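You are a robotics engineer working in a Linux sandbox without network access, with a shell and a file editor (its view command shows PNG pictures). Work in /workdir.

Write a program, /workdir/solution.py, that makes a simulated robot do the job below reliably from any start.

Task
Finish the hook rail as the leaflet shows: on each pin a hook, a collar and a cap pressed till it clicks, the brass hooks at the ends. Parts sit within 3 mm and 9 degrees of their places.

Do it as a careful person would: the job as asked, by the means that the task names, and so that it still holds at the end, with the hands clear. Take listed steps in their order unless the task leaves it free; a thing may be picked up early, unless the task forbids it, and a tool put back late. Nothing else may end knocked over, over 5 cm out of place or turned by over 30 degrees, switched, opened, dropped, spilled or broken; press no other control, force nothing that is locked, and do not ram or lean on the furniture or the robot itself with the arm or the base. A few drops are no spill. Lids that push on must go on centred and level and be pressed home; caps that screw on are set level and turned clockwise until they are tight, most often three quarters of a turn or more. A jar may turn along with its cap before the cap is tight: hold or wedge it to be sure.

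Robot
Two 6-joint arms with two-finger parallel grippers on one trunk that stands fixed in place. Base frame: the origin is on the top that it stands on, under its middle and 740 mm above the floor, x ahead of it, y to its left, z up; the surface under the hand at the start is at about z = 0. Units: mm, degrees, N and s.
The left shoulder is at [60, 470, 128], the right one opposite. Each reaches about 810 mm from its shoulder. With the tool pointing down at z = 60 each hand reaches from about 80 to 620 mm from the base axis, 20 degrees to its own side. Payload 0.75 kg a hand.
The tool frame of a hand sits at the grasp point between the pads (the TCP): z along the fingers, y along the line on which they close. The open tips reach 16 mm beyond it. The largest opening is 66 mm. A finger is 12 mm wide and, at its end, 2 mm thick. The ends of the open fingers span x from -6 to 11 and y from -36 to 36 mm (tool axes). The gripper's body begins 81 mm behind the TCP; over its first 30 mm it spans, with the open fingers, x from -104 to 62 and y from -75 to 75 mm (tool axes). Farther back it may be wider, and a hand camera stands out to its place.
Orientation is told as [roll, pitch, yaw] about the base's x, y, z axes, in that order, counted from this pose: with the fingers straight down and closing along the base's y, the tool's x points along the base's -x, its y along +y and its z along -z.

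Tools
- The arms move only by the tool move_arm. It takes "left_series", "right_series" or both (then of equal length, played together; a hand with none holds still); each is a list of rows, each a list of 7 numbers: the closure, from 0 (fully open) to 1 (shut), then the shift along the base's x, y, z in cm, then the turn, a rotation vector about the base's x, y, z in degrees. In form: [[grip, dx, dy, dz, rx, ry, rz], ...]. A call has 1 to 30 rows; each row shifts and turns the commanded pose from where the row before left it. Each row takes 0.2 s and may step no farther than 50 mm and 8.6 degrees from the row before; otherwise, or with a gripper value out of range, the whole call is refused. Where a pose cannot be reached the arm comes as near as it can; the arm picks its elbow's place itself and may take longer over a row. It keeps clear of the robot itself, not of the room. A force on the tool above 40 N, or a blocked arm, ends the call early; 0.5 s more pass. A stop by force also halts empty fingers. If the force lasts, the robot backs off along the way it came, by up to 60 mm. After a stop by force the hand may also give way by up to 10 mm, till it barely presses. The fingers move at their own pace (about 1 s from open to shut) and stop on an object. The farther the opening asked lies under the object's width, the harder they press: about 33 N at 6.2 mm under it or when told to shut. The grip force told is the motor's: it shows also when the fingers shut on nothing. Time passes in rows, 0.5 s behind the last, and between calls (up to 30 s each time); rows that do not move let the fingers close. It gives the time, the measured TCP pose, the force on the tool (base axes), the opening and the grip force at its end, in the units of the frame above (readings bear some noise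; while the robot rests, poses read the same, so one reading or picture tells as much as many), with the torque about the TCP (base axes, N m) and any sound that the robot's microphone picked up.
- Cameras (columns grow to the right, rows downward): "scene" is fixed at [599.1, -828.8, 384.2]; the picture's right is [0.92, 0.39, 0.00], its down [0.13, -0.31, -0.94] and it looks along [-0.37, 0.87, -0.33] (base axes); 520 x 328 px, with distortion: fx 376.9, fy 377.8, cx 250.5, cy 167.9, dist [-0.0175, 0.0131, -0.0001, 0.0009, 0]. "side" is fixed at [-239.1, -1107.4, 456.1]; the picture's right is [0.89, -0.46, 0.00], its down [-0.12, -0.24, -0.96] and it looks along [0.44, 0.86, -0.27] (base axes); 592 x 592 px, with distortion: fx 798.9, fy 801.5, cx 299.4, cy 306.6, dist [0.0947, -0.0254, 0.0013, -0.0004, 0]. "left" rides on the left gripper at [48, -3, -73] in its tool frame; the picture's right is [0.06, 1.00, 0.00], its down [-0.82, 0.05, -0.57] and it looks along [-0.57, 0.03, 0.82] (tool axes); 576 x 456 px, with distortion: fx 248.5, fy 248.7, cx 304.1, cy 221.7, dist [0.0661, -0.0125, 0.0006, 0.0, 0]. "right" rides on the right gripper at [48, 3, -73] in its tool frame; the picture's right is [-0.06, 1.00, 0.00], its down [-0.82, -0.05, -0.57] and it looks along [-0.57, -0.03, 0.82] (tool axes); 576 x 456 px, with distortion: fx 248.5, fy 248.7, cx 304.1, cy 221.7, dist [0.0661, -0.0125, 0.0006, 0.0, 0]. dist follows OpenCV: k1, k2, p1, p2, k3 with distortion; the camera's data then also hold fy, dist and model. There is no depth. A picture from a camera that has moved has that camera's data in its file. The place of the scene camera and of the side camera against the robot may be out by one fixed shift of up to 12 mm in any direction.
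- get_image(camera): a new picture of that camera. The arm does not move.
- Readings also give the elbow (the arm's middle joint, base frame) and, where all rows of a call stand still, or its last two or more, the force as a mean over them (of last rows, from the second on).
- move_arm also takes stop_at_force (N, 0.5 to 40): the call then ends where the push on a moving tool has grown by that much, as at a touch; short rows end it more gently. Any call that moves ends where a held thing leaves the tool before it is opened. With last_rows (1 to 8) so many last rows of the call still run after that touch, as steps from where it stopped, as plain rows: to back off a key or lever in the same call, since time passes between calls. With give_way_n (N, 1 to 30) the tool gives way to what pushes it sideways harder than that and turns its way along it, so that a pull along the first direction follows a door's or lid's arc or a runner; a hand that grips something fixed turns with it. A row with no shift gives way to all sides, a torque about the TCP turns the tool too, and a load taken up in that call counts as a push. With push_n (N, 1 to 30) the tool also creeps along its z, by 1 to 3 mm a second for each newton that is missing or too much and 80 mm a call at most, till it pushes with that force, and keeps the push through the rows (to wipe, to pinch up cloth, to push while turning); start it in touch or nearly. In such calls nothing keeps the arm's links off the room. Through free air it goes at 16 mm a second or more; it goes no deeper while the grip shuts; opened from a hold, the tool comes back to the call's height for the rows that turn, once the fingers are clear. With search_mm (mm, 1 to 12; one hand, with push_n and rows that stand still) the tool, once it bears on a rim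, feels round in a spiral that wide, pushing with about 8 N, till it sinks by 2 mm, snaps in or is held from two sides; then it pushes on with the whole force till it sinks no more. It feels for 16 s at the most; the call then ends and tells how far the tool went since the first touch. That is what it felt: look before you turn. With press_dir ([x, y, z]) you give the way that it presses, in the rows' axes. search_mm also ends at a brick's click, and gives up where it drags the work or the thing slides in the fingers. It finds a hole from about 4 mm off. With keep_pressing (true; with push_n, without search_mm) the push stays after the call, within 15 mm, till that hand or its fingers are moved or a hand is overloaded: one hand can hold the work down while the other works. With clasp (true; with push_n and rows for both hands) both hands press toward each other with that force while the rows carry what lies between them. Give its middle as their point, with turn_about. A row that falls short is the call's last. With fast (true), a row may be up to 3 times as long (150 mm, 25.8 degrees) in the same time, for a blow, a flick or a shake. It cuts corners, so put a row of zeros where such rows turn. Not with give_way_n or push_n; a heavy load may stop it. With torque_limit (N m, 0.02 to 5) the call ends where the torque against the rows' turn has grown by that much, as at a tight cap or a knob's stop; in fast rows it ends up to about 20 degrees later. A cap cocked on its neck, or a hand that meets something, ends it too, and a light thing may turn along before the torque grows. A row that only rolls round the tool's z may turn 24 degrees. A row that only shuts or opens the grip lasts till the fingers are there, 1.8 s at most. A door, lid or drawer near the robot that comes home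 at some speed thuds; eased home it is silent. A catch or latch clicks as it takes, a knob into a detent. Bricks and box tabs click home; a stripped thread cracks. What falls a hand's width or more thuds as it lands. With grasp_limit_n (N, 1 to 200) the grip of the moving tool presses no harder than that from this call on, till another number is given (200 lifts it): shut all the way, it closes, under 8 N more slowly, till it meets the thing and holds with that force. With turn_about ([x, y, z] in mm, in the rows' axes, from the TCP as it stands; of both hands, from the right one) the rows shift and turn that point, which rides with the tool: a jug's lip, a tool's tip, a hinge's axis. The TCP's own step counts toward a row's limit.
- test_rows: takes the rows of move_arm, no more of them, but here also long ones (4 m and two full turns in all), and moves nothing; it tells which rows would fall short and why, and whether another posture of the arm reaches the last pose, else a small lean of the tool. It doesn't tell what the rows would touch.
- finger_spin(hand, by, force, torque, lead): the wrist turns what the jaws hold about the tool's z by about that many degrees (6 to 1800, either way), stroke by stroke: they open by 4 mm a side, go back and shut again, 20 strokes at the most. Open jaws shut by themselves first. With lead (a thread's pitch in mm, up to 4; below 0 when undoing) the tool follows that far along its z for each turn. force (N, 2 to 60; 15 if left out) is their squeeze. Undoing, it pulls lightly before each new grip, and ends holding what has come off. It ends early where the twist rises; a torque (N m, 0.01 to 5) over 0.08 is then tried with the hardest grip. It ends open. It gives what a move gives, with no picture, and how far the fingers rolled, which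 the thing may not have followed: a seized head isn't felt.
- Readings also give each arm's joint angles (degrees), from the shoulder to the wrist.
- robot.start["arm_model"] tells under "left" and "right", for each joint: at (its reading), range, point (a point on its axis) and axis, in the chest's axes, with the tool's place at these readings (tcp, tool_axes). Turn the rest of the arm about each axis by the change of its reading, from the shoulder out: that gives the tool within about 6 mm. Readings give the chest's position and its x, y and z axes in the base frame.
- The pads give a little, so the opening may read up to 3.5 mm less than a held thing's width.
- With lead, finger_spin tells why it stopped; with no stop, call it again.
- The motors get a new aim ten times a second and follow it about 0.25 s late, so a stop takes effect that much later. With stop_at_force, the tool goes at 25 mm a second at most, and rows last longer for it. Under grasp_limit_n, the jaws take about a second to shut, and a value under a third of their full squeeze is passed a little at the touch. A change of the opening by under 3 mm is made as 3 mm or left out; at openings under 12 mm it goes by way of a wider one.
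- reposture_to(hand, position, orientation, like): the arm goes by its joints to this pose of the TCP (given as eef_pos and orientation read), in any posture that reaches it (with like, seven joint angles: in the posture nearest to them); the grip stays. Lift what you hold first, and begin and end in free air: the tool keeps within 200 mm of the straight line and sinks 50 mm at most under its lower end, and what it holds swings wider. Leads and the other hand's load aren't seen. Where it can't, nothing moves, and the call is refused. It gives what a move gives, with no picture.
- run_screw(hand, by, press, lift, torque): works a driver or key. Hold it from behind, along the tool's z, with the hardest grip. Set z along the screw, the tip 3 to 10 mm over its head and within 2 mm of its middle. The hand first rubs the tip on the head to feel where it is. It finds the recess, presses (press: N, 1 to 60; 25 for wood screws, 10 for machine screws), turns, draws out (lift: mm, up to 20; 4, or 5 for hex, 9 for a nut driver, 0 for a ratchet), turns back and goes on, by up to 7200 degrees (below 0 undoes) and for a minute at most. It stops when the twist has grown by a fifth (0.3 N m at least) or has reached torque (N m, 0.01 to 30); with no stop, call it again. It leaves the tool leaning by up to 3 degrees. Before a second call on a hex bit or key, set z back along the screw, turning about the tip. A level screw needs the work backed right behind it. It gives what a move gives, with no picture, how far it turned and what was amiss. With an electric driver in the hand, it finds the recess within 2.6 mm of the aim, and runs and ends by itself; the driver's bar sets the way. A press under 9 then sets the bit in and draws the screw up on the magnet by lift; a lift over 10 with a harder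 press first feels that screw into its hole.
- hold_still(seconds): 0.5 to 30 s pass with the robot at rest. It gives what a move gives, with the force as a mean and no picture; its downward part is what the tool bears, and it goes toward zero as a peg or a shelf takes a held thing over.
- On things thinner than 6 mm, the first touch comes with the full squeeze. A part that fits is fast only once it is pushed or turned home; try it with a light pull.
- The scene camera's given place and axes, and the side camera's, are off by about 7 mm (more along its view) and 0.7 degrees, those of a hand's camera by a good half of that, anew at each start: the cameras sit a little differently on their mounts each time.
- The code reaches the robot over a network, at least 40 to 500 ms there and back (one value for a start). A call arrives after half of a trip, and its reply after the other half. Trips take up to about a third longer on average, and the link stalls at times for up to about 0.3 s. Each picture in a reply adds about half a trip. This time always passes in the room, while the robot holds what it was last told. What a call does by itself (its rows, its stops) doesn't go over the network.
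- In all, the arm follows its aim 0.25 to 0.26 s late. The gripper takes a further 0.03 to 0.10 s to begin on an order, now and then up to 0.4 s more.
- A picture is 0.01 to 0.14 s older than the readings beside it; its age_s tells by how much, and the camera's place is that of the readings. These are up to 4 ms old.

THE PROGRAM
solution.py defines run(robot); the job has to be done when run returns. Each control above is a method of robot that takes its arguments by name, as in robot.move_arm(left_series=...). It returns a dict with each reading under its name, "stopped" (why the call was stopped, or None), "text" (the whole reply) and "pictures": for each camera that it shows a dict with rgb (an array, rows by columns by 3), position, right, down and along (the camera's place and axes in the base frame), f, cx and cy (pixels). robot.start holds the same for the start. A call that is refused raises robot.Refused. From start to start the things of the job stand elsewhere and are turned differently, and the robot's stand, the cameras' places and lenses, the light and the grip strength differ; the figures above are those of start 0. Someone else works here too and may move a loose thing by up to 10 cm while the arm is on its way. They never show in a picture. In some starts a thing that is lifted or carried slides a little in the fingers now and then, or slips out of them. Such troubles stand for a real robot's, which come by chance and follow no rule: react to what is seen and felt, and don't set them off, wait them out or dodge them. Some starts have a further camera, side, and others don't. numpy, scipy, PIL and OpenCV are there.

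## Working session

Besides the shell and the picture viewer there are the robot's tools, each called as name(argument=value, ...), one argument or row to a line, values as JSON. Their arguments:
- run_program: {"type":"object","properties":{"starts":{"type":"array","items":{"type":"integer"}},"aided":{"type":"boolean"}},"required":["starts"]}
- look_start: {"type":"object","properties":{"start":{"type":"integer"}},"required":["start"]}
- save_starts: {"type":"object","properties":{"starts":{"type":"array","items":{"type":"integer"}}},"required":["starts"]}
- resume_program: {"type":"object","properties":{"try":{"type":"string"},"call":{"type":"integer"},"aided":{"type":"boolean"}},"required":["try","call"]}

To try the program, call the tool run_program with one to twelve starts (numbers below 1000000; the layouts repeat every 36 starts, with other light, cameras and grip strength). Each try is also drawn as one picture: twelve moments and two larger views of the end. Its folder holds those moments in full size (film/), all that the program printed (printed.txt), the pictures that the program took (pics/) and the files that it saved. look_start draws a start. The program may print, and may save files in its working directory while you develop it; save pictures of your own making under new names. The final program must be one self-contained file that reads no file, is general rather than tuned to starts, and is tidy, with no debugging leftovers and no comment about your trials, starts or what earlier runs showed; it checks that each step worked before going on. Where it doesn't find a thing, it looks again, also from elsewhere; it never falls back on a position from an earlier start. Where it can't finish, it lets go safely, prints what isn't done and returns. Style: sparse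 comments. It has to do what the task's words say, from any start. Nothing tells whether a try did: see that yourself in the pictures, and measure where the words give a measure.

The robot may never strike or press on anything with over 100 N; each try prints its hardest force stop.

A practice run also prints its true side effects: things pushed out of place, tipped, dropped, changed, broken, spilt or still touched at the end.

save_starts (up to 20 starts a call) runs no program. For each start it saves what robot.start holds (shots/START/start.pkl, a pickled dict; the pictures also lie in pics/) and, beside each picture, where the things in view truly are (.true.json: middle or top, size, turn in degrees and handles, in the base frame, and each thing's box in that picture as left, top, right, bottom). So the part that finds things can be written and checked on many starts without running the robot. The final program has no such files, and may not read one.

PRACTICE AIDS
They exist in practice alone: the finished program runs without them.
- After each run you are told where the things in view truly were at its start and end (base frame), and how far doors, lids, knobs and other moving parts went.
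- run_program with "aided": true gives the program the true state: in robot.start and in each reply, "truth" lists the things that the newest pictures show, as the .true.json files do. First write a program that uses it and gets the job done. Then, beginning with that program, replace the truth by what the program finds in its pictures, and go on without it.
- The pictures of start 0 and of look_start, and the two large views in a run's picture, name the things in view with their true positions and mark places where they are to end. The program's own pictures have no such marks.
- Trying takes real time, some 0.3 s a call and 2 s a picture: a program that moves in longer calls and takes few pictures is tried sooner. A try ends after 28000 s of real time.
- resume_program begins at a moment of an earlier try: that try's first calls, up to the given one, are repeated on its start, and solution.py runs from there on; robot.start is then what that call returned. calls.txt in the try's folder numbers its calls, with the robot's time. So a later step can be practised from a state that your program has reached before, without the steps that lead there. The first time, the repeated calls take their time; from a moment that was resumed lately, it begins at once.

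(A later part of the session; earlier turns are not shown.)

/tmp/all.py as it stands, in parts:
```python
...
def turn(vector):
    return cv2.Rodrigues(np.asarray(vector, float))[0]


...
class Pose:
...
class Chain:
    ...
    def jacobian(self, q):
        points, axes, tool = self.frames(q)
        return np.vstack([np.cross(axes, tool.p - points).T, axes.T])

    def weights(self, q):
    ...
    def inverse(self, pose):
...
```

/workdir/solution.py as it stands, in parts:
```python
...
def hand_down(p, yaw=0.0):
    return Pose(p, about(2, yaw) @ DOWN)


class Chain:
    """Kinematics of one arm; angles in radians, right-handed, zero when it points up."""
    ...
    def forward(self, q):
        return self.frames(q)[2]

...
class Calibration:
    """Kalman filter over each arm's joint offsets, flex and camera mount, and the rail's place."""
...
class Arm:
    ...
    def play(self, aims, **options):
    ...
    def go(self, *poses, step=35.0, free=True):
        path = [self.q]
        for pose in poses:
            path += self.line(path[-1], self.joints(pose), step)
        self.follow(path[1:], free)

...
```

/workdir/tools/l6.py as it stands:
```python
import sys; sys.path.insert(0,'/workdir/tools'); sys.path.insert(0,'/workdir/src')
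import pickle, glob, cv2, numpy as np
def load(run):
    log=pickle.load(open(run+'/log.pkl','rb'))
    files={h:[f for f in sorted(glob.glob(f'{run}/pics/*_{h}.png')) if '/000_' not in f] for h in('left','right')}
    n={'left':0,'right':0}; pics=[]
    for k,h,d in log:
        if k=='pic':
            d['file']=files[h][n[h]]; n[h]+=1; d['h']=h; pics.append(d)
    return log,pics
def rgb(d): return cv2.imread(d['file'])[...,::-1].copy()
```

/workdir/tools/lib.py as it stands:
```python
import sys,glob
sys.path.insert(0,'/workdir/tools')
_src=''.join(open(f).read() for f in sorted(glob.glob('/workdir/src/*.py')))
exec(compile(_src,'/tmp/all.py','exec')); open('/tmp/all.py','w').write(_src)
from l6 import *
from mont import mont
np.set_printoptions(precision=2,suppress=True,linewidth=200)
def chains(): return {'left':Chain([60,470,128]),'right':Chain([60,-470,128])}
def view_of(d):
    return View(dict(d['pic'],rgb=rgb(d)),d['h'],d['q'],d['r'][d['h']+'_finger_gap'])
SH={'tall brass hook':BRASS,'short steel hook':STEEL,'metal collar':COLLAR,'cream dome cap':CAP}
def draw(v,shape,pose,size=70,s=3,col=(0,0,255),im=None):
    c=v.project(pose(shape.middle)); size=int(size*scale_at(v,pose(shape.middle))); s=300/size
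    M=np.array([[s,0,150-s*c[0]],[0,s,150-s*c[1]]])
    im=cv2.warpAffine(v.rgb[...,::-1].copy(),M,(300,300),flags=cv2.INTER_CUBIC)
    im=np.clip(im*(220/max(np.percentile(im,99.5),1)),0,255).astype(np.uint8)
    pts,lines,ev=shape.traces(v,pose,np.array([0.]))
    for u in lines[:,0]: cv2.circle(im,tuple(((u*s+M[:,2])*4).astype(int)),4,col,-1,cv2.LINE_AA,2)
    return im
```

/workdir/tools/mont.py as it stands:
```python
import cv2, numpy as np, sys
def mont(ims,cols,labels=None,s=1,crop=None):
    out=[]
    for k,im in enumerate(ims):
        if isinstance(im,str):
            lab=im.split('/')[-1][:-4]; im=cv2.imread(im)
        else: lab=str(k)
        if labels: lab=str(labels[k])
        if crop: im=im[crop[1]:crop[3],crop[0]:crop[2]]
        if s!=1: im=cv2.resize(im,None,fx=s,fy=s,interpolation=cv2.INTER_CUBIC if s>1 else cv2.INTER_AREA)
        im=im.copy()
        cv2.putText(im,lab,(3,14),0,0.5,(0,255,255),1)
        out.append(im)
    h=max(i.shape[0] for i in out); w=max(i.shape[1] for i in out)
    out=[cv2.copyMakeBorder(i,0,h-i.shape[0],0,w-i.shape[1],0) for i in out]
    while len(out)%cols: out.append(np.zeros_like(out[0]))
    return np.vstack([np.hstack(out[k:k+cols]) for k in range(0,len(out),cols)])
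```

View /workdir/runs/007_start0/film.png

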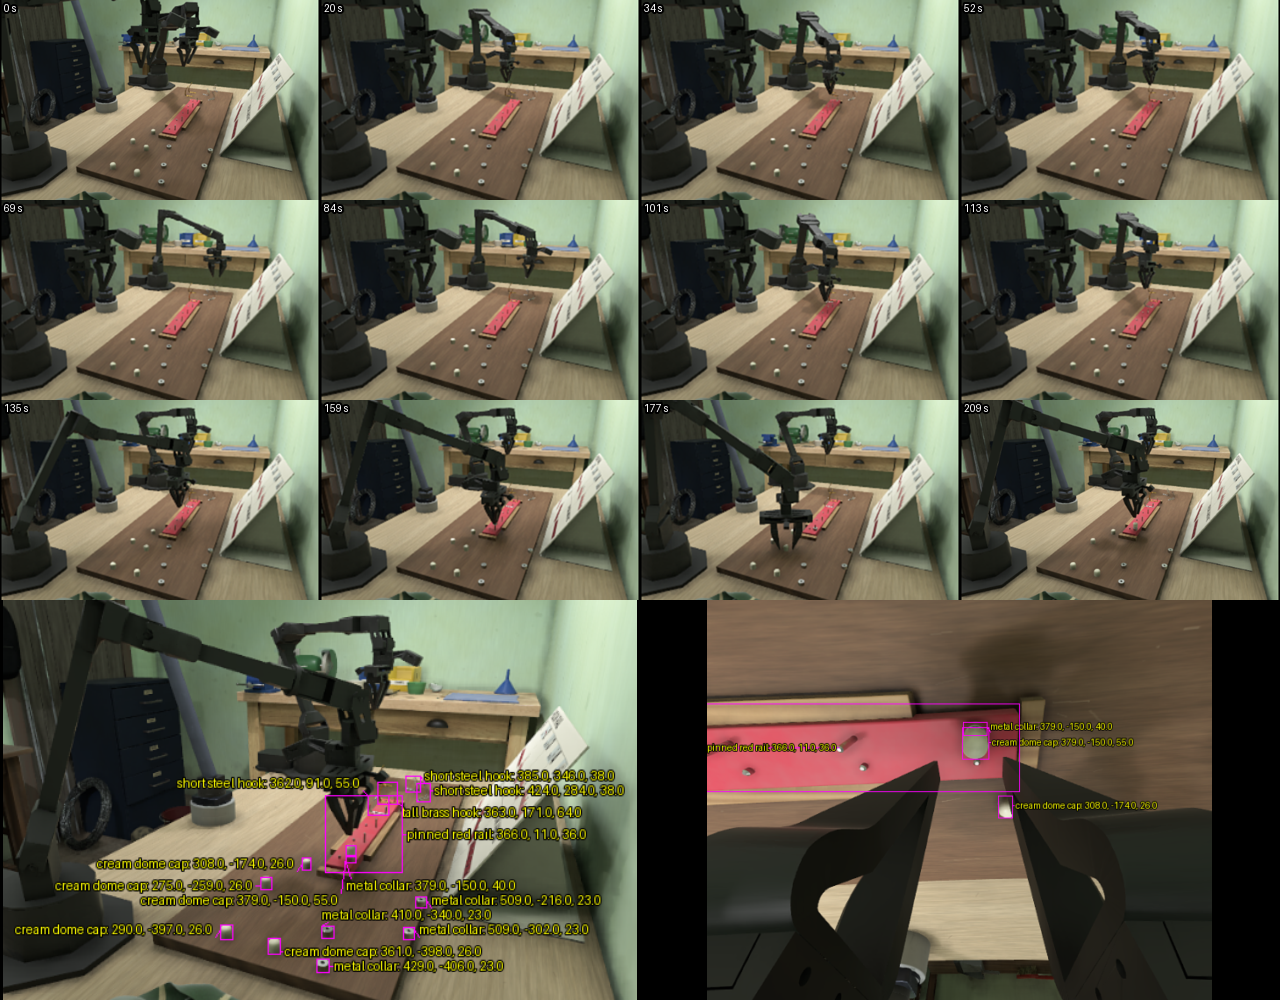

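```bash
cd /workdir; for s in 13; do grep -v -E '^(left_|right_|right joints|left joints|chest|time_s)' runs/007_start$s/printed.txt | cut -c1-180 | grep -v -E '^(hover|low|trim t.* 36.0|down)' ; done; echo; grep -v -E '^(left_|right_|right joints|left joints|chest|time_s)' runs/007_start1/printed.txt | cut -c1-150 | grep -E '^(in hand|marks|trim|enter|harder|seat|push|    truth)' | grep -v 'gap 3[56]'
```

```text
cal 8 False
cal 6 False
cal 7 False
cal 4 True
cal 6 True
seen 5 [328.23 234.44  18.51] (array([0.95]), np.float64(1.2093609669746384))
seen 6 [328.63 233.92  18.69] [0.95 0.93] 3.2123779449727414
shut t 29.0 p [293.07 234.34  37.17] err [ 0.44 -0.03 -0.03] rot [ 0.09  0.36 -0.23] F [2.2, -3.1, -0.7] gap 9.9 32.1 []
    truth 7 [309.0, 240.0, 47.0] -89.0 0 [18.0, 76.0]
lift t 30.9 p [293.75 234.31  61.99] err [ 1.12 -0.06 -0.2 ] rot [ 0.02 -0.04  0.12] F [3.1, -1.9, -2.3] gap 9.9 31.8 []
    truth 8 [309.0, 240.0, 72.0] -89.0 1 [42.0, 101.0]
in hand 8 [35.67 -0.14 18.25] -> [36.09 -0.57 17.85] [-0.09  0.6  -0.64] [0.98] 0.33357293893673085
over t 34.1 p [344.15 114.98  84.38] err [ 0.1   0.45 -0.13] rot [0.03 0.09 0.06] F [1.7, -2.8, -0.5] gap 9.9 32.0 []
    truth 9 [362.0, 121.0, 94.0] -90.0 1 [64.0, 124.0]
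in hand 9 [36.09 -0.57 17.85] -> [36.11 -0.48 17.67] [-0.12 -0.15  0.08] [0.98] 0.11994270170328493
marks [3 7] [ 0.04 -0.03  0.18]
near t 36.2 p [344.26 113.86  76.4 ] err [ 0.5  -0.77  0.25] rot [-0.08 -0.04 -0.09] F [4.8, -7.1, 0.4] gap 9.9 31.8 []
trim t 41.8 p [343.55 114.75  75.87] err [-0.24  0.12  0.65] rot [ 0.12  0.06 -0.19] F [1.8, -3.9, -1.1] gap 9.9 32.3 []
    truth 10 [361.0, 121.0, 86.0] -90.0 0 [56.0, 115.0]
enter t 43.8 p [344.47 114.36  67.87] err [ 0.61 -0.16  1.53] rot [ 0.62  0.26 -0.27] F [-1.0, 1.8, -2.1] gap 9.9 31.8 []
    truth 11 [362.0, 121.0, 78.0] -90.0 1 [48.0, 107.0]
seat t 46.1 p [344.36 114.42  53.94] err [ 0.67 -0.12  1.94] rot [-0.13 -0.28  0.07] F [3.9, -5.7, 6.1] gap 9.9 32.3 []
    truth 12 [362.0, 121.0, 64.0] -90.0 1 [34.0, 94.0]
open t 47.9 p [344.64 114.53  54.02] err [0.99 0.01 2.08] rot [-0.03 -0.37  0.07] F [-3.6, 4.5, -2.0] gap 30.0 0.0 []
up t 49.7 p [344.21 115.05  81.87] err [ 0.47  0.4  -0.23] rot [ 0.11 -0.13 -0.22] F [-0.5, 0.1, -0.9] gap 30.0 0.0 []
    truth 13 [363.0, 121.0, 64.0] -90.0 0 [35.0, 93.0]
seen 14 [452.44 271.68  18.24] (array([0.67]), np.float64(0.5166361667882583))
seen 15 [452.35 272.33  18.59] [0.68 0.88] 2.960270881899081
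shut t 61.3 p [416.58 272.66  37.69] err [0.23 0.22 0.6 ] rot [-0.08  0.7  -0.04] F [2.3, -0.9, 0.4] gap 9.9 32.2 []
    truth 16 [432.0, 280.0, 38.0] -89.0 0 [18.0, 58.0]
lift t 63.2 p [417.4  273.28  61.  ] err [ 1.05  0.85 -1.09] rot [-0.12  0.03 -0.16] F [-0.8, 0.5, -2.9] gap 9.9 31.9 []
    truth 17 [433.0, 281.0, 61.0] -89.0 1 [41.0, 82.0]
in hand 17 [36.    0.17 18.67] -> [36.51 -0.03 17.99] [-0.01  0.84 -0.34] [0.88] 0.5259027906183964
over t 67.0 p [340.53  34.7   84.87] err [-1.93  0.17 -0.16] rot [ 0.06  0.11 -0.04] F [5.0, -7.7, 2.0] gap 9.9 32.1 []
    truth 18 [360.0, 41.0, 86.0] -90.0 1 [65.0, 106.0]
in hand 18 [36.51 -0.03 17.99] -> [36.5  -0.07 17.66] [ 0.08 -0.27  0.12] [0.86] 0.362758311205852
marks [2 5] [-0.09  0.11  0.02]
near t 69.0 p [339.89  32.95  75.88] err [ 0.53  0.39 -0.56] rot [ 0.2  -0.04  0.13] F [1.5, -1.4, -0.4] gap 9.9 31.7 []
trim t 70.4 p [339.61  32.75  75.22] err [ 0.22  0.13 -0.27] rot [-0.    0.05  0.14] F [3.7, -7.4, 0.6] gap 9.9 32.0 []
    truth 19 [362.0, 41.0, 76.0] -90.0 1 [56.0, 97.0]
enter t 72.6 p [340.06  32.53  66.2 ] err [ 0.58 -0.07 -0.48] rot [0.19 0.34 0.08] F [4.7, -6.4, 0.7] gap 9.9 32.5 []
    truth 20 [363.0, 40.0, 67.0] -90.0 1 [46.0, 88.0]
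seat t 74.8 p [339.98  33.23  53.41] err [0.63 0.41 1.01] rot [-0.19 -0.1  -0.09] F [3.8, -4.9, 4.4] gap 9.9 31.9 []
    truth 21 [362.0, 41.0, 55.0] -90.0 0 [34.0, 75.0]
open t 76.1 p [340.38  33.03  52.92] err [1.08 0.18 0.59] rot [-0.28 -0.21 -0.08] F [4.5, -6.4, 1.2] gap 30.0 0.0 []
up t 77.9 p [339.78  32.56  81.96] err [ 0.43 -0.28 -0.46] rot [-0.21 -0.06 -0.09] F [-2.3, 4.5, -2.3] gap 30.0 0.1 []
    truth 22 [362.0, 41.0, 55.0] -90.0 0 [35.0, 75.0]
cal 6 False
cal 6 False
cal 6 False
cal 4 True
cal 6 True
seen 28 [ 433.08 -308.36   18.14] (array([0.93]), np.float64(0.35009723998251485))
seen 29 [ 433.22 -308.55   18.33] [0.93 0.97] 0.8124593895493489
shut t 111.9 p [ 432.81 -305.17   36.29] err [ 1.19  0.55 -0.05] rot [-0.34  0.17  0.23] F [-3.7, -1.1, 0.3] gap 13.9 32.0 []
    truth 30 [428.0, -307.0, 23.0] -110.0 0 [18.0, 27.0]
lift t 113.9 p [ 433.7  -304.4    62.36] err [2.08 1.32 1.02] rot [ 0.02 -0.43  0.02] F [5.4, 2.7, 0.4] gap 13.9 32.1 []
    truth 31 [429.0, -306.0, 49.0] -110.0 0 [44.0, 54.0]
in hand 31 [ 3.07  1.22 17.97] -> [ 3.21 -0.32 17.94] [0.99 0.25 0.17] [0.97] 1.312614910333773
over t 117.9 p [ 381.61 -202.15   82.93] err [ 0.3   0.27 -1.02] rot [0.1  0.21 0.15] F [0.1, 0.3, -0.9] gap 13.9 31.8 []
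    truth 32 [379.0, -201.0, 70.0] -49.0 0 [65.0, 74.0]
in hand 32 [ 3.21 -0.32 17.94] -> [ 3.28 -0.29 17.9 ] [ 0.03  0.57 -0.04] [0.95] 0.04469902960226011
marks [2 0] [ 0.03 -0.04 -0.09]
near t 119.6 p [ 382.08 -202.28   74.54] err [ 0.46 -0.28 -1.36] rot [-0.18  0.01  0.17] F [0.0, -0.2, -1.5] gap 13.9 32.1 []
trim t 122.4 p [ 381.59 -201.79   74.75] err [-0.07  0.26 -0.16] rot [0.02 0.11 0.06] F [0.7, 1.4, -0.7] gap 13.9 32.4 []
    truth 33 [378.0, -201.0, 62.0] -50.0 0 [57.0, 66.0]
enter t 124.3 p [ 383.48 -201.17   72.07] err [1.91 0.86 6.19] rot [-0.07 -0.19  0.16] F [-3.6, -4.0, 2.5] gap 13.9 32.0 []
    truth 34 [380.0, -200.0, 59.0] -49.0 0 [54.0, 64.0]
harder t 126.7 p [ 386.99 -200.67   64.74] err [ 5.37  1.26 -1.16] rot [-0.38  0.    0.07] F [0.7, -1.1, 4.8] gap 12.9 32.2 []
seat t 128.7 p [ 387.99 -201.95   53.58] err [6.71 0.18 1.75] rot [ 0.25 -1.08  0.07] F [6.6, 2.5, -0.3] gap 12.9 32.3 []
    truth 35 [386.0, -201.0, 46.0] -77.0 55 [36.0, 57.0]
open t 130.9 p [ 388.2  -202.06   53.69] err [6.92 0.09 1.85] rot [ 0.35 -1.08 -0.03] F [-0.5, -0.3, 0.1] gap 30.0 0.1 []
up t 132.7 p [ 382.79 -201.4    82.39] err [1.22 0.72 0.51] rot [ 0.22 -0.19  0.05] F [6.0, 4.8, 1.8] gap 30.0 0.1 []
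    truth 36 [417.0, -201.0, 23.0] -111.0 180 [18.0, 27.0]
seen 37 [ 386.29 -323.66   18.04] (array([0.96]), np.float64(1.206158285127041))
seen 38 [ 386.29 -323.9    18.  ] [0.96 0.92] 0.30080658969709706
shut t 146.3 p [ 384.48 -320.6    37.77] err [-0.19  0.49  0.78] rot [-0.18  0.53  0.08] F [-4.1, -1.4, -0.2] gap 13.9 32.1 []
    truth 39 [380.0, -324.0, 26.0] -89.0 1 [18.0, 34.0]
lift t 148.2 p [ 386.68 -320.51   61.68] err [ 2.01  0.57 -0.31] rot [ 0.   -0.17  0.17] F [3.4, 2.3, -0.3] gap 13.9 32.2 []
    truth 40 [382.0, -324.0, 50.0] -89.0 0 [42.0, 58.0]
in hand 40 [ 3.81 -0.11 19.77] -> [ 3.99 -0.08 19.59] [-0.11  1.25  0.05] [0.82] 0.2541414804254282
over t 152.0 p [ 381.48 -202.29   84.85] err [ 0.56 -0.49 -0.74] rot [-0.08  0.01  0.06] F [2.8, 1.8, -0.8] gap 13.9 32.2 []
    truth 41 [379.0, -201.0, 74.0] -29.0 0 [66.0, 82.0]
in hand 41 [ 3.99 -0.08 19.59] -> [ 4.18  0.01 19.62] [2.13 0.55 0.12] [0.88] 1.6459957532370437
marks [0 2] [0.13 0.07 0.07]
near t 153.8 p [ 381.2  -202.04   77.92] err [ 1.   -0.18  0.29] rot [0.04 0.07 0.07] F [2.2, 1.6, -1.2] gap 13.9 31.9 []
trim t 159.4 p [ 380.3  -202.05   77.58] err [ 0.   -0.22  0.94] rot [-0.07  0.37  0.08] F [-2.2, -1.5, -1.1] gap 13.9 31.8 []
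    truth 42 [378.0, -201.0, 66.0] -29.0 0 [58.0, 74.0]
enter t 161.3 p [ 380.8  -200.84   73.27] err [0.44 0.99 5.61] rot [-0.07  0.57  0.08] F [-2.3, -2.8, 4.8] gap 13.9 32.0 []
    truth 43 [379.0, -200.0, 62.0] -29.0 1 [54.0, 70.0]
harder t 163.5 p [ 385.09 -199.52   70.94] err [4.93 2.31 3.32] rot [-0.06 -0.03  0.08] F [-2.5, -4.1, 6.9] gap 13.9 32.1 []
seat t 165.3 p [ 383.79 -200.21   71.49] err [4.   1.91 5.95] rot [ 0.87 -1.11 -0.24] F [-2.9, -3.4, 2.9] gap 13.9 31.5 []
    truth 44 [382.0, -199.0, 61.0] -26.0 15 [51.0, 72.0]
push t 167.6 p [ 385.28 -199.5    70.86] err [5.69 2.74 5.38] rot [ 1.18 -1.7  -0.13] F [2.8, -0.3, 10.8] gap 13.9 32.1 []
    truth 45 [383.0, -198.0, 61.0] -26.0 15 [50.0, 71.0]
push t 170.1 p [ 387.79 -197.29   62.84] err [ 8.33  5.09 -2.61] rot [ 1.59 -2.09 -0.13] F [7.7, 6.9, 5.3] gap 13.9 31.2 []
    truth 46 [386.0, -196.0, 53.0] -26.0 22 [42.0, 64.0]
push t 172.5 p [ 389.79 -197.06   51.57] err [ 10.66   5.53 -13.78] rot [ 2.21 -3.08 -0.11] F [4.4, 0.5, 28.6] gap 13.9 32.1 []
    truth 47 [388.0, -195.0, 43.0] -25.0 23 [32.0, 54.0]
open t 173.8 p [ 389.42 -190.32   52.3 ] err [ 10.52  12.63 -12.97] rot [ 3.14 -3.75  0.31] F [6.0, 6.3, 21.4] gap 28.4 0.1 []
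up t 176.0 p [ 380.21 -202.61   57.34] err [  0.12  -0.66 -38.26] rot [ 0.25 -0.22  0.18] F [-0.8, -0.4, 0.7] gap 29.7 0.0 []
    truth 48 [397.0, -193.0, 26.0] -90.0 90 [15.0, 36.0]

    truth 7 [309.0, 340.0, 47.0] -89.0 0 [18.0, 76.0]
    truth 8 [310.0, 341.0, 73.0] -90.0 1 [43.0, 102.0]
in hand 8 [35.82 -0.08 19.27] -> [36.51 -0.11 18.97] [ 0.06  0.44 -0.68] [0.98] 0.3508872881619457
    truth 9 [361.0, 221.0, 92.0] -90.0 1 [62.0, 121.0]
in hand 9 [36.51 -0.11 18.97] -> [36.45  0.01 18.77] [-0.02 -0.34  0.17] [0.97] 0.2152325801431879
marks [3 7] [-0.04  0.04  0.08]
trim t 47.1 p [337.08 215.03  77.18] err [0.15 0.1  0.89] rot [0.17 0.25 0.03] F [-2.2, 1.9, -2.9] gap 9.9 33.4 []
    truth 10 [361.0, 221.0, 86.0] -90.0 0 [57.0, 115.0]
enter t 49.5 p [336.95 214.14  69.25] err [-0.16 -0.67  1.62] rot [ 0.73  0.8  -0.07] F [0.0, 1.4, -0.9] gap 9.9 33.0 []
    truth 11 [362.0, 220.0, 78.0] -90.0 1 [48.0, 107.0]
seat t 52.2 p [338.26 213.75  54.62] err [ 1.39 -1.37  1.44] rot [-0.24  0.09 -0.04] F [3.2, -1.6, 8.1] gap 9.9 32.8 []
    truth 12 [362.0, 220.0, 64.0] -90.0 2 [34.0, 94.0]
    truth 13 [363.0, 220.0, 64.0] -90.0 0 [35.0, 93.0]
    truth 16 [379.0, 417.0, 38.0] 131.0 0 [18.0, 58.0]
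    truth 17 [382.0, 414.0, 64.0] 131.0 1 [43.0, 84.0]
in hand 17 [36.37 -0.1  18.5 ] -> [36.31 -0.08 17.77] [ 0.19  0.96 -0.13] [0.94] 0.6160945747155276
    truth 18 [362.0, 140.0, 85.0] -90.0 0 [64.0, 105.0]
in hand 18 [36.31 -0.08 17.77] -> [35.96  0.02 17.75] [ 0.03 -0.97  0.01] [0.92] 0.29918236872983245
marks [2 5] [-0.11  0.1   0.01]
trim t 104.3 p [330.1  131.39  75.25] err [0.19 0.21 0.51] rot [-0.22  0.33  0.09] F [2.4, -3.8, 0.0] gap 9.9 33.1 []
    truth 19 [362.0, 141.0, 76.0] -90.0 1 [56.0, 97.0]
enter t 106.6 p [329.99 131.21  65.34] err [-0.12  0.18 -0.81] rot [ 0.46  0.96 -0.  ] F [3.4, -5.1, 0.4] gap 9.9 33.0 []
    truth 20 [362.0, 140.0, 66.0] -90.0 0 [46.0, 87.0]
seat t 109.1 p [330.48 130.73  53.62] err [ 0.7  -0.32  2.14] rot [-0.06 -0.09  0.21] F [-2.6, 3.8, 2.5] gap 9.9 33.3 []
    truth 21 [362.0, 140.0, 55.0] -90.0 1 [34.0, 76.0]
    truth 22 [362.0, 140.0, 55.0] -90.0 0 [35.0, 75.0]
    truth 30 [427.0, -237.0, 23.0] -69.0 1 [18.0, 27.0]
    truth 31 [427.0, -237.0, 49.0] -69.0 1 [44.0, 54.0]
in hand 31 [ 3.06  0.48 18.28] -> [ 3.08 -0.2  18.41] [ 0.69  1.51 -0.13] [0.95] 0.6617225938940109
    truth 32 [377.0, -102.0, 71.0] -9.0 0 [66.0, 76.0]
in hand 32 [ 3.08 -0.2  18.41] -> [ 3.11 -0.03 18.54] [-0.46  1.1  -0.26] [0.94] 0.28744758323242137
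marks [2 0] [-0.03 -0.03 -0.01]
trim t 170.6 p [ 377.3  -100.92   76.52] err [0.97 0.13 0.99] rot [-0.44 -0.08 -0.23] F [-3.3, -4.9, -2.1] gap 13.7 33.0 []
    truth 33 [378.0, -101.0, 62.0] -10.0 0 [58.0, 67.0]
enter t 172.9 p [ 377.26 -100.16   69.17] err [0.76 0.76 2.61] rot [-0.82  0.43 -0.31] F [-1.5, -1.7, -1.5] gap 13.7 33.0 []
    truth 34 [378.0, -100.0, 55.0] -10.0 1 [50.0, 59.0]
seat t 175.6 p [ 376.73 -100.06   53.49] err [0.4  1.12 0.95] rot [-0.04 -0.08 -0.1 ] F [5.3, 5.0, 6.9] gap 13.5 33.6 []
    truth 35 [378.0, -100.0, 39.0] -12.0 0 [35.0, 44.0]
    truth 36 [378.0, -100.0, 40.0] -12.0 0 [35.0, 44.0]
    truth 39 [334.0, -260.0, 26.0] -90.0 0 [18.0, 34.0]
    truth 40 [336.0, -260.0, 52.0] -90.0 1 [44.0, 61.0]
in hand 40 [ 2.97  0.15 18.88] -> [ 2.78 -0.06 18.75] [-0.51  0.13  0.07] [0.76] 0.18187346918366154
    truth 41 [379.0, -101.0, 72.0] -29.0 1 [64.0, 80.0]
in hand 41 [ 2.78 -0.06 18.75] -> [ 2.61 -0.37 18.67] [ 0.16 -0.25  0.12] [0.48] 0.07686751440554
marks [0 2] [ 0.38  0.06 -0.42]
trim t 212.1 p [ 375.99 -101.12   75.39] err [-0.49  0.22 -0.29] rot [ 0.1   0.09 -0.14] F [1.7, 1.6, -1.2] gap 13.8 33.3 []
    truth 42 [378.0, -101.0, 65.0] -29.0 0 [57.0, 73.0]
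enter t 214.4 p [ 376.56 -100.73   70.16] err [0.04 0.48 3.48] rot [-0.3   0.2  -0.13] F [-5.2, -4.7, -2.1] gap 13.8 33.1 []
    truth 43 [378.0, -101.0, 60.0] -29.0 0 [52.0, 68.0]
harder t 217.0 p [ 377.04 -100.04   66.76] err [0.52 1.14 0.08] rot [-0.4   0.2  -0.02] F [-5.9, -6.7, 2.4] gap 13.8 33.7 []
seat t 218.7 p [ 376.62 -100.54   66.77] err [0.34 0.93 2.13] rot [ 0.49 -0.51 -0.03] F [3.2, 2.9, 2.8] gap 13.8 32.7 []
    truth 44 [378.0, -101.0, 56.0] -29.0 1 [48.0, 64.0]
push t 221.4 p [377.11 -99.94  65.61] err [0.92 1.66 0.99] rot [ 0.88 -0.82 -0.03] F [2.0, 2.9, 10.3] gap 13.8 32.5 []
    truth 45 [379.0, -100.0, 55.0] -29.0 0 [47.0, 63.0]
push t 224.1 p [377.1  -99.84  65.44] err [0.98 1.82 0.83] rot [ 1.08 -1.03 -0.02] F [-1.5, -2.6, 17.9] gap 13.8 33.0 []
    truth 46 [379.0, -100.0, 55.0] -29.0 0 [47.0, 63.0]
push t 226.8 p [378.96 -99.75  60.85] err [ 3.08  2.15 -3.71] rot [ 1.86 -1.74 -0.2 ] F [-6.0, -7.7, 24.3] gap 13.1 33.0 []
    truth 47 [379.0, -100.0, 55.0] -24.0 1 [47.0, 63.0]
    truth 48 [379.0, -101.0, 55.0] -24.0 0 [47.0, 63.0]
```

```bash
cd /tmp && cat > k1.py <<'E'
import sys; sys.path.insert(0,'/workdir/tools')
from lib import *
C=chains()
for s in (0,1,13):
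    log,pics=load(f'/workdir/runs/007_start{s}')
    if s==0: print(list(log[5][2]['r'].keys()))
    for h in C:
        ch=C[h]; X=[];T=[];G=[]
        mv=[d for k,hh,d in log if k=='move' and hh==h]
        if h=='right': mv=mv[:-2]
        off=mv[-1]['x'][30:]
        for d in mv:
            aim=Pose(*d['aim']); q=d['q']
            a=Pose(aim.p-off[:3],aim.R@turn(-off[3:]))
            qa=ch.inverse(a); r=d['r']
            F=np.array(r.get(h+'_mean force',r[h+'_contact_force'])) if 0 else np.array(r[h+'_contact_force'])
            J=ch.jacobian(q); tau=J[:3].T@F/1000+J[3:].T@np.array(r[h+'_wrist_torque'])
            X.append(np.degrees(qa-q));T.append(-tau);G.append(ch.weights(q))
        X,T,G=map(np.array,(X,T,G))
        print(s,h,len(X),'off',off[:3],np.degrees(off[3:]))
        for j in range(6):
            A=np.c_[X[:,j],G[:,j],np.ones(len(X))]; c=np.linalg.lstsq(A,T[:,j],rcond=None)[0]
            print('  j',j,'Nm/deg',c,'res',(A@c-T[:,j]).std().round(3),'sd tau',T[:,j].std().round(2),'sd x',X[:,j].std().round(2))
E
python k1.py
```

```text
['stopped', 'text', 'time_s', 'left_eef_pos', 'left_orientation', 'left_contact_force', 'left_wrist_torque', 'left_finger_gap', 'left_grip_force', 'left_joint angles', 'left_elbow', 'right_eef_pos', 'right_orientation', 'right_contact_force', 'right_wrist_torque', 'right_finger_gap', 'right_grip_force', 'right_joint angles', 'right_elbow', "left joints allow a turn about the tool's z of", 'chest position', 'chest axes', 'truth']
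0 left 39 off [ 0.08 -0.92 -2.32] [-1.06  0.76  0.03]
  j 0 Nm/deg [0.51 0.   0.01] res 0.237 sd tau 0.24 sd x 0.09
  j 1 Nm/deg [0.89 0.04 0.03] res 0.707 sd tau 0.73 sd x 0.25
  j 2 Nm/deg [ 6.42  0.89 -0.47] res 0.914 sd tau 1.28 sd x 0.16
  j 3 Nm/deg [ 0.52 -0.63  0.02] res 0.102 sd tau 0.12 sd x 0.09
  j 4 Nm/deg [-0.54 -4.05 -0.01] res 0.488 sd tau 0.52 sd x 0.14
  j 5 Nm/deg [ 0.03  0.   -0.  ] res 0.029 sd tau 0.03 sd x 0.18
0 right 35 off [-0.24  0.47  1.67] [ 0.75  0.62 -0.08]
  j 0 Nm/deg [ 0.93  0.   -0.01] res 0.278 sd tau 0.28 sd x 0.05
  j 1 Nm/deg [ 1.38  0.21 -0.61] res 0.726 sd tau 0.75 sd x 0.24
  j 2 Nm/deg [ 3.54  1.35 -4.66] res 1.077 sd tau 1.31 sd x 0.19
  j 3 Nm/deg [0.13 5.63 0.11] res 0.107 sd tau 0.11 sd x 0.1
  j 4 Nm/deg [-0.52 32.21 -0.97] res 0.484 sd tau 0.54 sd x 0.16
  j 5 Nm/deg [ 0.01  0.   -0.01] res 0.025 sd tau 0.03 sd x 0.14
1 left 38 off [-0.04 -1.81  0.4 ] [-1.01  0.47  0.03]
  j 0 Nm/deg [0.29 0.   0.09] res 0.278 sd tau 0.28 sd x 0.18
  j 1 Nm/deg [ 0.85  0.18 -0.54] res 0.76 sd tau 0.79 sd x 0.22
  j 2 Nm/deg [ 3.61  0.36 -0.34] res 1.17 sd tau 1.44 sd x 0.23
  j 3 Nm/deg [0.23 4.7  0.05] res 0.115 sd tau 0.12 sd x 0.11
  j 4 Nm/deg [ 0.23 17.83  0.09] res 0.553 sd tau 0.59 sd x 0.21
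  j 5 Nm/deg [0.02 0.   0.01] res 0.026 sd tau 0.03 sd x 0.24
1 right 40 off [ 0.25  0.35 -0.58] [ 1.06  0.81 -0.09]
  j 0 Nm/deg [0.64 0.   0.07] res 0.264 sd tau 0.27 sd x 0.1
  j 1 Nm/deg [ 0.33  0.11 -0.9 ] res 1.063 sd tau 1.07 sd x 0.28
  j 2 Nm/deg [ 0.59  0.21 -0.87] res 1.794 sd tau 1.8 sd x 0.2
  j 3 Nm/deg [0.22 2.48 0.01] res 0.112 sd tau 0.12 sd x 0.1
  j 4 Nm/deg [1.62 0.56 0.11] res 0.928 sd tau 0.99 sd x 0.22
  j 5 Nm/deg [ 0.02  0.   -0.  ] res 0.02 sd tau 0.02 sd x 0.16
13 left 34 off [ 1.72 -0.53 -3.28] [-1.12  0.82  0.01]
  j 0 Nm/deg [-0.09  0.    0.01] res 0.261 sd tau 0.26 sd x 0.08
  j 1 Nm/deg [ 0.59  0.22 -1.22] res 0.919 sd tau 0.97 sd x 0.31
  j 2 Nm/deg [ 1.81  1.15 -3.74] res 1.359 sd tau 1.53 sd x 0.32
  j 3 Nm/deg [ 0.22 -1.48 -0.03] res 0.116 sd tau 0.12 sd x 0.1
  j 4 Nm/deg [ -0.64 -17.53  -0.29] res 0.643 sd tau 0.72 sd x 0.22
  j 5 Nm/deg [-0.  0. -0.] res 0.021 sd tau 0.02 sd x 0.15
13 right 35 off [0.37 1.64 3.76] [0.52 0.76 0.12]
  j 0 Nm/deg [1.18 0.   0.05] res 0.246 sd tau 0.29 sd x 0.12
  j 1 Nm/deg [ 1.85  0.26 -0.26] res 0.587 sd tau 0.92 sd x 0.39
  j 2 Nm/deg [ 2.48 -0.1   1.  ] res 1.073 sd tau 1.21 sd x 0.22
  j 3 Nm/deg [ 0.41  9.17 -0.01] res 0.101 sd tau 0.13 sd x 0.15
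  j 4 Nm/deg [ 1.2  -1.23 -0.08] res 0.578 sd tau 0.6 sd x 0.14
  j 5 Nm/deg [-0.04  0.    0.  ] res 0.027 sd tau 0.03 sd x 0.17
```

```bash
cd /tmp && cat > k2.py <<'E'
import sys; sys.path.insert(0,'/workdir/tools')
from lib import *
C=chains()
for s in (1,):
    log,pics=load(f'/workdir/runs/007_start{s}')
    for k,h,d in log:
        if k!='move': continue
        want=np.degrees(d['path'][-1]-d['q0']); got=np.degrees(d['q']-d['q0'])
        if np.abs(want).max()<3 and d['free'] and (want[0]==0): print(h[0],'want',want,'err',got-want)
    for h in C:
        x=[d for k,hh,d in log if k=='move' and hh==h][-3]['x']; print(np.degrees(x[:18]).reshape(6,3).T)
E
python k2.py
```

```text
l want [ 0.    1.27  0.    0.42 -0.5   0.  ] err [-0.02 -0.11 -0.13  0.18  0.14 -0.51]
l want [ 0.    0.22  0.   -0.15  0.07  0.  ] err [ 0.13 -0.19 -0.02 -0.38  0.05  0.17]
l want [ 0.    0.18  0.   -0.35 -0.13  0.3 ] err [-0.    0.18 -0.1   0.15  0.11 -0.31]
l want [ 0.    0.    0.   -0.14 -0.02  0.3 ] err [-0.03 -0.07  0.07 -0.19 -0.09  0.32]
l want [ 0.    0.    0.    0.24 -0.01 -0.37] err [-0.04  0.05 -0.22  0.23  0.12 -0.39]
l want [ 0.    0.    0.   -0.14  0.22  0.3 ] err [-0.04  0.02 -0.22  0.12  0.34 -0.13]
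l want [ 0.    1.12  0.   -0.13 -0.86  0.  ] err [-0.01  0.07 -0.02  0.14 -0.02 -0.12]
l want [ 0.    0.26  0.   -0.31 -0.06  0.  ] err [ 0.05 -0.11  0.03 -0.07 -0.19  0.2 ]
l want [ 0.    0.    0.   -0.03  0.18  0.  ] err [ 0.02 -0.03  0.04  0.03 -0.19  0.02]
l want [ 0.    0.    0.   -0.07  0.14  0.  ] err [ 0.03  0.03 -0.02 -0.01 -0.07  0.06]
l want [ 0.    0.    0.   -0.06  0.09  0.  ] err [ 0.01 -0.04  0.06  0.06 -0.12  0.01]
l want [ 0.    0.    0.   -0.07  0.04  0.  ] err [-0.   -0.02  0.05  0.07 -0.07 -0.  ]
r want [ 0.    0.71  0.    0.01 -0.45  0.  ] err [-0.05 -0.02 -0.04 -0.   -0.1  -0.06]
r want [0.   0.   0.   0.12 0.17 0.  ] err [ 0.03  0.02 -0.21 -0.07  0.62 -0.09]
r want [ 0.    0.15  0.   -0.   -0.33  0.  ] err [-0.06  0.01 -0.02  0.08 -0.1  -0.2 ]
r want [ 0.   -0.17  0.    0.09 -0.05  0.  ] err [ 0.07 -0.21 -0.   -0.06 -0.06  0.07]
r want [ 0.    0.21  0.   -0.1   0.07  0.  ] err [ 0.03 -0.16 -0.1  -0.12  0.06  0.09]
r want [0.   0.21 0.   0.04 0.05 0.  ] err [ 0.06  0.2  -0.35  0.01  0.31  0.14]
r want [ 0.    0.    0.   -0.14  0.11  0.  ] err [-0.02  0.03 -0.24  0.14  0.1  -0.02]
r want [ 0.    0.13  0.   -0.09  0.18  0.  ] err [-0.02 -0.18  0.11 -0.13 -0.29  0.04]
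r want [ 0.    1.01  0.   -0.01 -0.43  0.  ] err [-0.13  0.21 -0.08  0.02  0.01 -0.34]
r want [0.   0.   0.   0.26 0.05 0.  ] err [ 0.08 -0.05 -0.05 -0.15 -0.07  0.21]
r want [ 0.    0.    0.    0.43 -0.01  0.  ] err [ 0.01  0.02 -0.04 -0.36 -0.05 -0.1 ]
r want [0.   0.   0.   0.33 0.1  0.  ] err [-0.02 -0.08  0.16  0.26 -0.23 -0.08]
r want [ 0.    0.    0.   -0.2   0.04  0.  ] err [ 0.06  0.02 -0.07 -0.23  0.06  0.18]
r want [0.   0.   0.   0.08 0.04 0.  ] err [ 0.09 -0.06  0.1  -0.08 -0.08  0.09]
r want [ 0.    0.    0.   -0.14 -0.04  0.  ] err [ 0.   -0.01 -0.01  0.14  0.06  0.  ]
[[ 0.   -0.15 -0.07  0.    0.    0.  ]
 [ 0.2   0.43  0.18  0.14  0.14  0.21]
 [ 0.    0.07  0.07  0.    0.    0.  ]]
[[ 0.   -0.13 -0.09  0.    0.    0.  ]
 [ 0.13  0.5   0.18  0.14  0.12  0.17]
 [ 0.    0.07  0.07  0.    0.    0.  ]]
```

```bash
cd /tmp && cat > k3.py <<'E'
import sys; sys.path.insert(0,'/workdir/tools')
from lib import *
C=chains()
for s in (0,1,13):
    log,pics=load(f'/workdir/runs/007_start{s}')
    for h in C:
        mv=[d for k,hh,d in log if k=='move' and hh==h]
        Q=np.degrees([d['q'] for d in mv]); Jr=np.array([d['r'][h+'_joint angles'] for d in mv])[:,[0,1,3,4,5,6]]
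        sg=np.sign([np.corrcoef(Q[:,j],Jr[:,j])[0,1] for j in range(6)])
        D=Q-Jr*sg
        print(s,h,sg,'mean',D.mean(0),'sd',D.std(0))
        if s==1:
            for i in range(1,len(mv)):
                d=mv[i]; want=np.degrees(d['path'][-1]-d['q0'])
                if np.abs(want).max()<3 and d['free'] and want[0]==0: print('   want',want,'got(pose)',Q[i]-Q[i-1],'got(j)',(Jr[i]-Jr[i-1])*sg)
pics=load('/workdir/runs/007_start1')[1]
print(pics[10]['pic'], pics[10]['r']['left_eef_pos'])
E
python k3.py
```

```text
0 left [-1.  1.  1. -1.  1. -1.] mean [ 0.01  0.01 -0.02 -0.03  0.04 -0.04] sd [0.05 0.04 0.05 0.05 0.06 0.06]
0 right [1. 1. 1. 1. 1. 1.] mean [-0.    0.02 -0.03  0.05  0.04  0.01] sd [0.03 0.04 0.06 0.04 0.05 0.05]
1 left [-1.  1.  1. -1.  1. -1.] mean [ 0.    0.   -0.01 -0.02  0.02 -0.03] sd [0.03 0.04 0.05 0.05 0.05 0.06]
   want [ 0.    1.27  0.    0.42 -0.5   0.  ] got(pose) [-0.02  1.16 -0.13  0.6  -0.36 -0.51] got(j) [-0.   1.1  0.   0.6 -0.5 -0.5]
   want [ 0.    0.22  0.   -0.15  0.07  0.  ] got(pose) [ 0.13  0.04 -0.02 -0.52  0.12  0.17] got(j) [ 0.1  0.   0.  -0.5  0.2  0.2]
   want [ 0.    0.18  0.   -0.35 -0.13  0.3 ] got(pose) [-0.    0.36 -0.1  -0.2  -0.02 -0.01] got(j) [-0.   0.3  0.  -0.2  0.  -0. ]
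   want [ 0.    0.    0.   -0.14 -0.02  0.3 ] got(pose) [-0.03 -0.07  0.07 -0.33 -0.1   0.62] got(j) [-0.   0.  -0.1 -0.4  0.   0.7]
   want [ 0.    0.    0.    0.24 -0.01 -0.37] got(pose) [-0.04  0.05 -0.22  0.46  0.11 -0.76] got(j) [-0.1  0.  -0.1  0.5  0.1 -0.8]
   want [ 0.    0.    0.   -0.14  0.22  0.3 ] got(pose) [-0.04  0.02 -0.22 -0.02  0.56  0.18] got(j) [-0.   0.  -0.2 -0.1  0.4  0.2]
   want [ 0.    1.12  0.   -0.13 -0.86  0.  ] got(pose) [-0.01  1.19 -0.02  0.01 -0.89 -0.12] got(j) [-0.   1.2 -0.1 -0.  -0.9 -0.1]
   want [ 0.    0.26  0.   -0.31 -0.06  0.  ] got(pose) [ 0.05  0.15  0.03 -0.39 -0.25  0.2 ] got(j) [ 0.1  0.2  0.  -0.4 -0.2  0.2]
   want [ 0.    0.    0.   -0.03  0.18  0.  ] got(pose) [ 0.02 -0.03  0.04 -0.   -0.01  0.02] got(j) [-0.  0.  0. -0.  0. -0.]
   want [ 0.    0.    0.   -0.07  0.14  0.  ] got(pose) [ 0.03  0.03 -0.02 -0.08  0.07  0.06] got(j) [-0.   0.   0.1 -0.   0.  -0. ]
   want [ 0.    0.    0.   -0.06  0.09  0.  ] got(pose) [ 0.01 -0.04  0.06 -0.   -0.02  0.01] got(j) [-0.  0.  0. -0.  0. -0.]
   want [ 0.    0.    0.   -0.07  0.04  0.  ] got(pose) [-0.   -0.02  0.05 -0.   -0.03 -0.  ] got(j) [-0.  -0.1  0.1 -0.   0.  -0. ]
1 right [1. 1. 1. 1. 1. 1.] mean [-0.01  0.01 -0.01  0.04  0.02  0.03] sd [0.04 0.04 0.06 0.05 0.06 0.06]
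   want [ 0.    0.71  0.    0.01 -0.45  0.  ] got(pose) [-0.05  0.69 -0.04  0.01 -0.55 -0.06] got(j) [ 0.   0.7 -0.1  0.  -0.6  0. ]
   want [0.   0.   0.   0.12 0.17 0.  ] got(pose) [ 0.03  0.02 -0.21  0.05  0.79 -0.09] got(j) [ 0.   0.  -0.1  0.   0.7 -0.1]
   want [ 0.    0.15  0.   -0.   -0.33  0.  ] got(pose) [-0.06  0.15 -0.02  0.08 -0.43 -0.2 ] got(j) [ 0.   0.2 -0.1  0.1 -0.4 -0.3]
   want [ 0.   -0.17  0.    0.09 -0.05  0.  ] got(pose) [ 0.07 -0.38 -0.    0.02 -0.12  0.07] got(j) [ 0.1 -0.4  0.   0.1 -0.1  0.1]
   want [ 0.    0.21  0.   -0.1   0.07  0.  ] got(pose) [ 0.03  0.06 -0.1  -0.21  0.13  0.09] got(j) [ 0.   0.   0.  -0.3  0.   0.1]
   want [0.   0.21 0.   0.04 0.05 0.  ] got(pose) [ 0.06  0.41 -0.35  0.05  0.36  0.14] got(j) [ 0.1  0.5 -0.5  0.1  0.5  0.1]
   want [ 0.    0.    0.   -0.14  0.11  0.  ] got(pose) [-0.02  0.03 -0.24 -0.    0.22 -0.02] got(j) [-0.1  0.  -0.1  0.   0.2  0. ]
   want [ 0.    0.13  0.   -0.09  0.18  0.  ] got(pose) [-0.02 -0.06  0.11 -0.23 -0.1   0.04] got(j) [ 0.1  0.  -0.1 -0.2  0.   0. ]
   want [ 0.    1.01  0.   -0.01 -0.43  0.  ] got(pose) [-0.13  1.22 -0.08  0.01 -0.42 -0.34] got(j) [-0.1  1.1 -0.1  0.  -0.4 -0.1]
   want [0.   0.   0.   0.26 0.05 0.  ] got(pose) [ 0.08 -0.05 -0.05  0.11 -0.02  0.21] got(j) [ 0.   0.   0.   0.2 -0.1  0.1]
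   want [ 0.    0.    0.    0.43 -0.01  0.  ] got(pose) [ 0.01  0.02 -0.04  0.06 -0.06 -0.1 ] got(j) [ 0.1  0.   0.   0.1 -0.1  0. ]
   want [0.   0.   0.   0.33 0.1  0.  ] got(pose) [-0.02 -0.08  0.16  0.58 -0.13 -0.08] got(j) [ 0.   0.   0.   0.5  0.  -0.1]
   want [ 0.    0.    0.   -0.2   0.04  0.  ] got(pose) [ 0.06  0.02 -0.07 -0.44  0.09  0.18] got(j) [ 0.   0.   0.  -0.4  0.   0.2]
   want [0.   0.   0.   0.08 0.04 0.  ] got(pose) [ 0.09 -0.06  0.1   0.   -0.04  0.09] got(j) [ 0.1 -0.1  0.   0.   0.   0.1]
   want [ 0.    0.    0.   -0.14 -0.04  0.  ] got(pose) [ 0.   -0.01 -0.01 -0.    0.02  0.  ] got(j) [0. 0. 0. 0. 0. 0.]
13 left [-1.  1.  1. -1.  1. -1.] mean [ 0.02  0.02 -0.03 -0.04  0.03 -0.02] sd [0.04 0.04 0.07 0.06 0.06 0.05]
13 right [1. 1. 1. 1. 1. 1.] mean [-0.01  0.01 -0.02  0.02  0.03  0.02] sd [0.04 0.04 0.04 0.04 0.05 0.04]
{'position': array([391.2, 219.3, 148.9]), 'right': array([-0.02, -1.  , -0.01]), 'down': array([-0.81,  0.01,  0.58]), 'along': array([-0.58,  0.02, -0.81]), 'f': 248.5, 'cx': 304.1, 'cy': 221.7, 'fy': 248.7, 'dist': array([ 0.07, -0.01,  0.  ,  0.  ,  0.  ]), 'model': 'radial', 'age_s': 0.089} [341.7, 221.6, 76.9]
```

```bash
cd /workdir && cat > /tmp/exp2.py <<'E'


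def run(robot):
    import pickle
    cal = Calibration({h: Chain(np.add(robot.start["arm_model"][h]["point"][1], [0, 0, 128])) for h in ("left", "right")})
    a = Arm(robot, "left", cal); out = []
    a.go(hand_down([300, 200, 220], -1.5), hand_down([345, 100, 140], -np.pi), hand_down([345, 100, 120], -np.pi))
    base = a.chain.inverse(a.aim)
    def do(tag, ds):
        a.play([a.chain.forward(base + np.radians(d)) for d in ds])
        out.append((tag, np.array(ds[-1]), np.degrees(a.q - base), a.reply['time_s'], a.reply['left_contact_force'], a.reply['left_wrist_torque']))
    E = np.eye(6)
    for k in range(4): do('rest', [np.zeros(6)] * 5)
    for j, st in ((4, .07), (3, .07), (2, .16), (1, .22)):
        for k in list(range(1, 11)) + list(range(9, -11, -1)) + list(range(-9, 1)): do(f's{j}', [E[j] * st * k])
    for k in range(10):
        t = (E[3] + E[4]) * 0.07 * (k // 2)
        do('rep', [t - (E[3] + E[4]) * s for s in (1.5, 1.5, 1.0, 0.5, 0.2, 0, 0)])
    for k in range(10):
        t = (E[3] + E[4]) * 0.07 * (k // 2)
        do('dith', [t + (E[3] + E[4]) * s * (-1) ** i for i, s in enumerate(np.linspace(0.9, 0.1, 12))] + [t])
    for k in range(10):
        t = (E[3] + E[4]) * 0.07 * (k // 2)
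        do('dith2', [t + (E[3] + E[4]) * s * (-1) ** (i // 2) for i, s in enumerate(np.repeat(np.linspace(0.6, 0.1, 10), 2))] + [t])
    pickle.dump(out, open('out.pkl', 'wb'))
E
cat src/*.py /tmp/exp2.py > solution.py
```

```text
(no output)
```

run_program(
  starts=[0,1],
  aided=true,
)

```text
start 0: the program ran to its end; ended at 239 s after 195 calls; force stops 0; side effects: none; picture: runs/008_start0/film.png
truly, at the start (base frame, mm): tall brass hook middle [309.0, 360.0, 47.0], turned -90.0 degrees; metal collar middle [509.0, -216.0, 23.0], turned 174.0 degrees; short steel hook middle [421.0, 445.0, 38.0], turned -147.0 degrees; metal collar middle [509.0, -302.0, 23.0], turned -18.0 degrees; short steel hook middle [385.0, 345.0, 38.0], turned 57.0 degrees; metal collar middle [429.0, -406.0, 23.0], turned -114.0 degrees; short steel hook middle [424.0, 284.0, 38.0], turned 150.0 degrees; metal collar middle [390.0, -244.0, 23.0], turned -166.0 degrees; tall brass hook middle [309.0, 290.0, 47.0], turned -90.0 degrees; metal collar middle [410.0, -340.0, 23.0], turned -90.0 degrees; cream dome cap middle [308.0, -174.0, 26.0], turned 98.0 degrees; cream dome cap middle [331.0, -280.0, 26.0], turned -81.0 degrees; cream dome cap middle [361.0, -398.0, 26.0], turned -16.0 degrees; cream dome cap middle [275.0, -259.0, 26.0], turned 14.0 degrees; cream dome cap middle [290.0, -397.0, 26.0], turned 171.0 degrees; pinned red rail middle [365.0, 10.0, 36.0], turned -90.0 degrees
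truly, at the end (base frame, mm): tall brass hook middle [309.0, 360.0, 47.0], turned -90.0 degrees; metal collar middle [509.0, -216.0, 23.0], turned 174.0 degrees; short steel hook middle [421.0, 445.0, 38.0], turned -147.0 degrees; metal collar middle [509.0, -302.0, 23.0], turned -18.0 degrees; short steel hook middle [385.0, 345.0, 38.0], turned 57.0 degrees; metal collar middle [429.0, -406.0, 23.0], turned -114.0 degrees; short steel hook middle [424.0, 284.0, 38.0], turned 150.0 degrees; metal collar middle [390.0, -244.0, 23.0], turned -166.0 degrees; tall brass hook middle [309.0, 290.0, 47.0], turned -90.0 degrees; metal collar middle [410.0, -340.0, 23.0], turned -90.0 degrees; cream dome cap middle [308.0, -174.0, 26.0], turned 98.0 degrees; cream dome cap middle [331.0, -280.0, 26.0], turned -81.0 degrees; cream dome cap middle [361.0, -398.0, 26.0], turned -16.0 degrees; cream dome cap middle [275.0, -259.0, 26.0], turned 14.0 degrees; cream dome cap middle [290.0, -397.0, 26.0], turned 171.0 degrees; pinned red rail middle [365.0, 10.0, 36.0], turned -90.0 degrees

start 1: the program ran to its end; ended at 270 s after 195 calls; force stops 0; side effects: none; picture: runs/008_start1/film.png
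truly, at the start (base frame, mm): tall brass hook middle [309.0, 410.0, 47.0], turned -90.0 degrees; metal collar middle [465.0, -200.0, 23.0], turned -90.0 degrees; short steel hook middle [379.0, 417.0, 38.0], turned 131.0 degrees; metal collar middle [509.0, -255.0, 23.0], turned -42.0 degrees; short steel hook middle [447.0, 400.0, 38.0], turned -99.0 degrees; metal collar middle [466.0, -376.0, 23.0], turned 13.0 degrees; short steel hook middle [425.0, 334.0, 38.0], turned -99.0 degrees; metal collar middle [427.0, -237.0, 23.0], turned -69.0 degrees; tall brass hook middle [309.0, 340.0, 47.0], turned -90.0 degrees; metal collar middle [405.0, -331.0, 23.0], turned 92.0 degrees; cream dome cap middle [371.0, -187.0, 26.0], turned -78.0 degrees; cream dome cap middle [335.0, -260.0, 26.0], turned -90.0 degrees; cream dome cap middle [365.0, -322.0, 26.0], turned 146.0 degrees; cream dome cap middle [255.0, -164.0, 26.0], turned -126.0 degrees; cream dome cap middle [280.0, -290.0, 26.0], turned -90.0 degrees; pinned red rail middle [365.0, 60.0, 36.0], turned -90.0 degrees
truly, at the end (base frame, mm): tall brass hook middle [309.0, 410.0, 47.0], turned -90.0 degrees; metal collar middle [465.0, -200.0, 23.0], turned -90.0 degrees; short steel hook middle [379.0, 417.0, 38.0], turned 131.0 degrees; metal collar middle [509.0, -255.0, 23.0], turned -42.0 degrees; short steel hook middle [447.0, 400.0, 38.0], turned -99.0 degrees; metal collar middle [466.0, -376.0, 23.0], turned 13.0 degrees; short steel hook middle [425.0, 334.0, 38.0], turned -99.0 degrees; metal collar middle [427.0, -237.0, 23.0], turned -69.0 degrees; tall brass hook middle [309.0, 340.0, 47.0], turned -90.0 degrees; metal collar middle [405.0, -331.0, 23.0], turned 92.0 degrees; cream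 dome cap middle [371.0, -187.0, 26.0], turned -78.0 degrees; cream dome cap middle [335.0, -260.0, 26.0], turned -90.0 degrees; cream dome cap middle [365.0, -322.0, 26.0], turned 146.0 degrees; cream dome cap middle [255.0, -164.0, 26.0], turned -126.0 degrees; cream dome cap middle [280.0, -290.0, 26.0], turned -90.0 degrees; pinned red rail middle [365.0, 60.0, 36.0], turned -90.0 degrees
```

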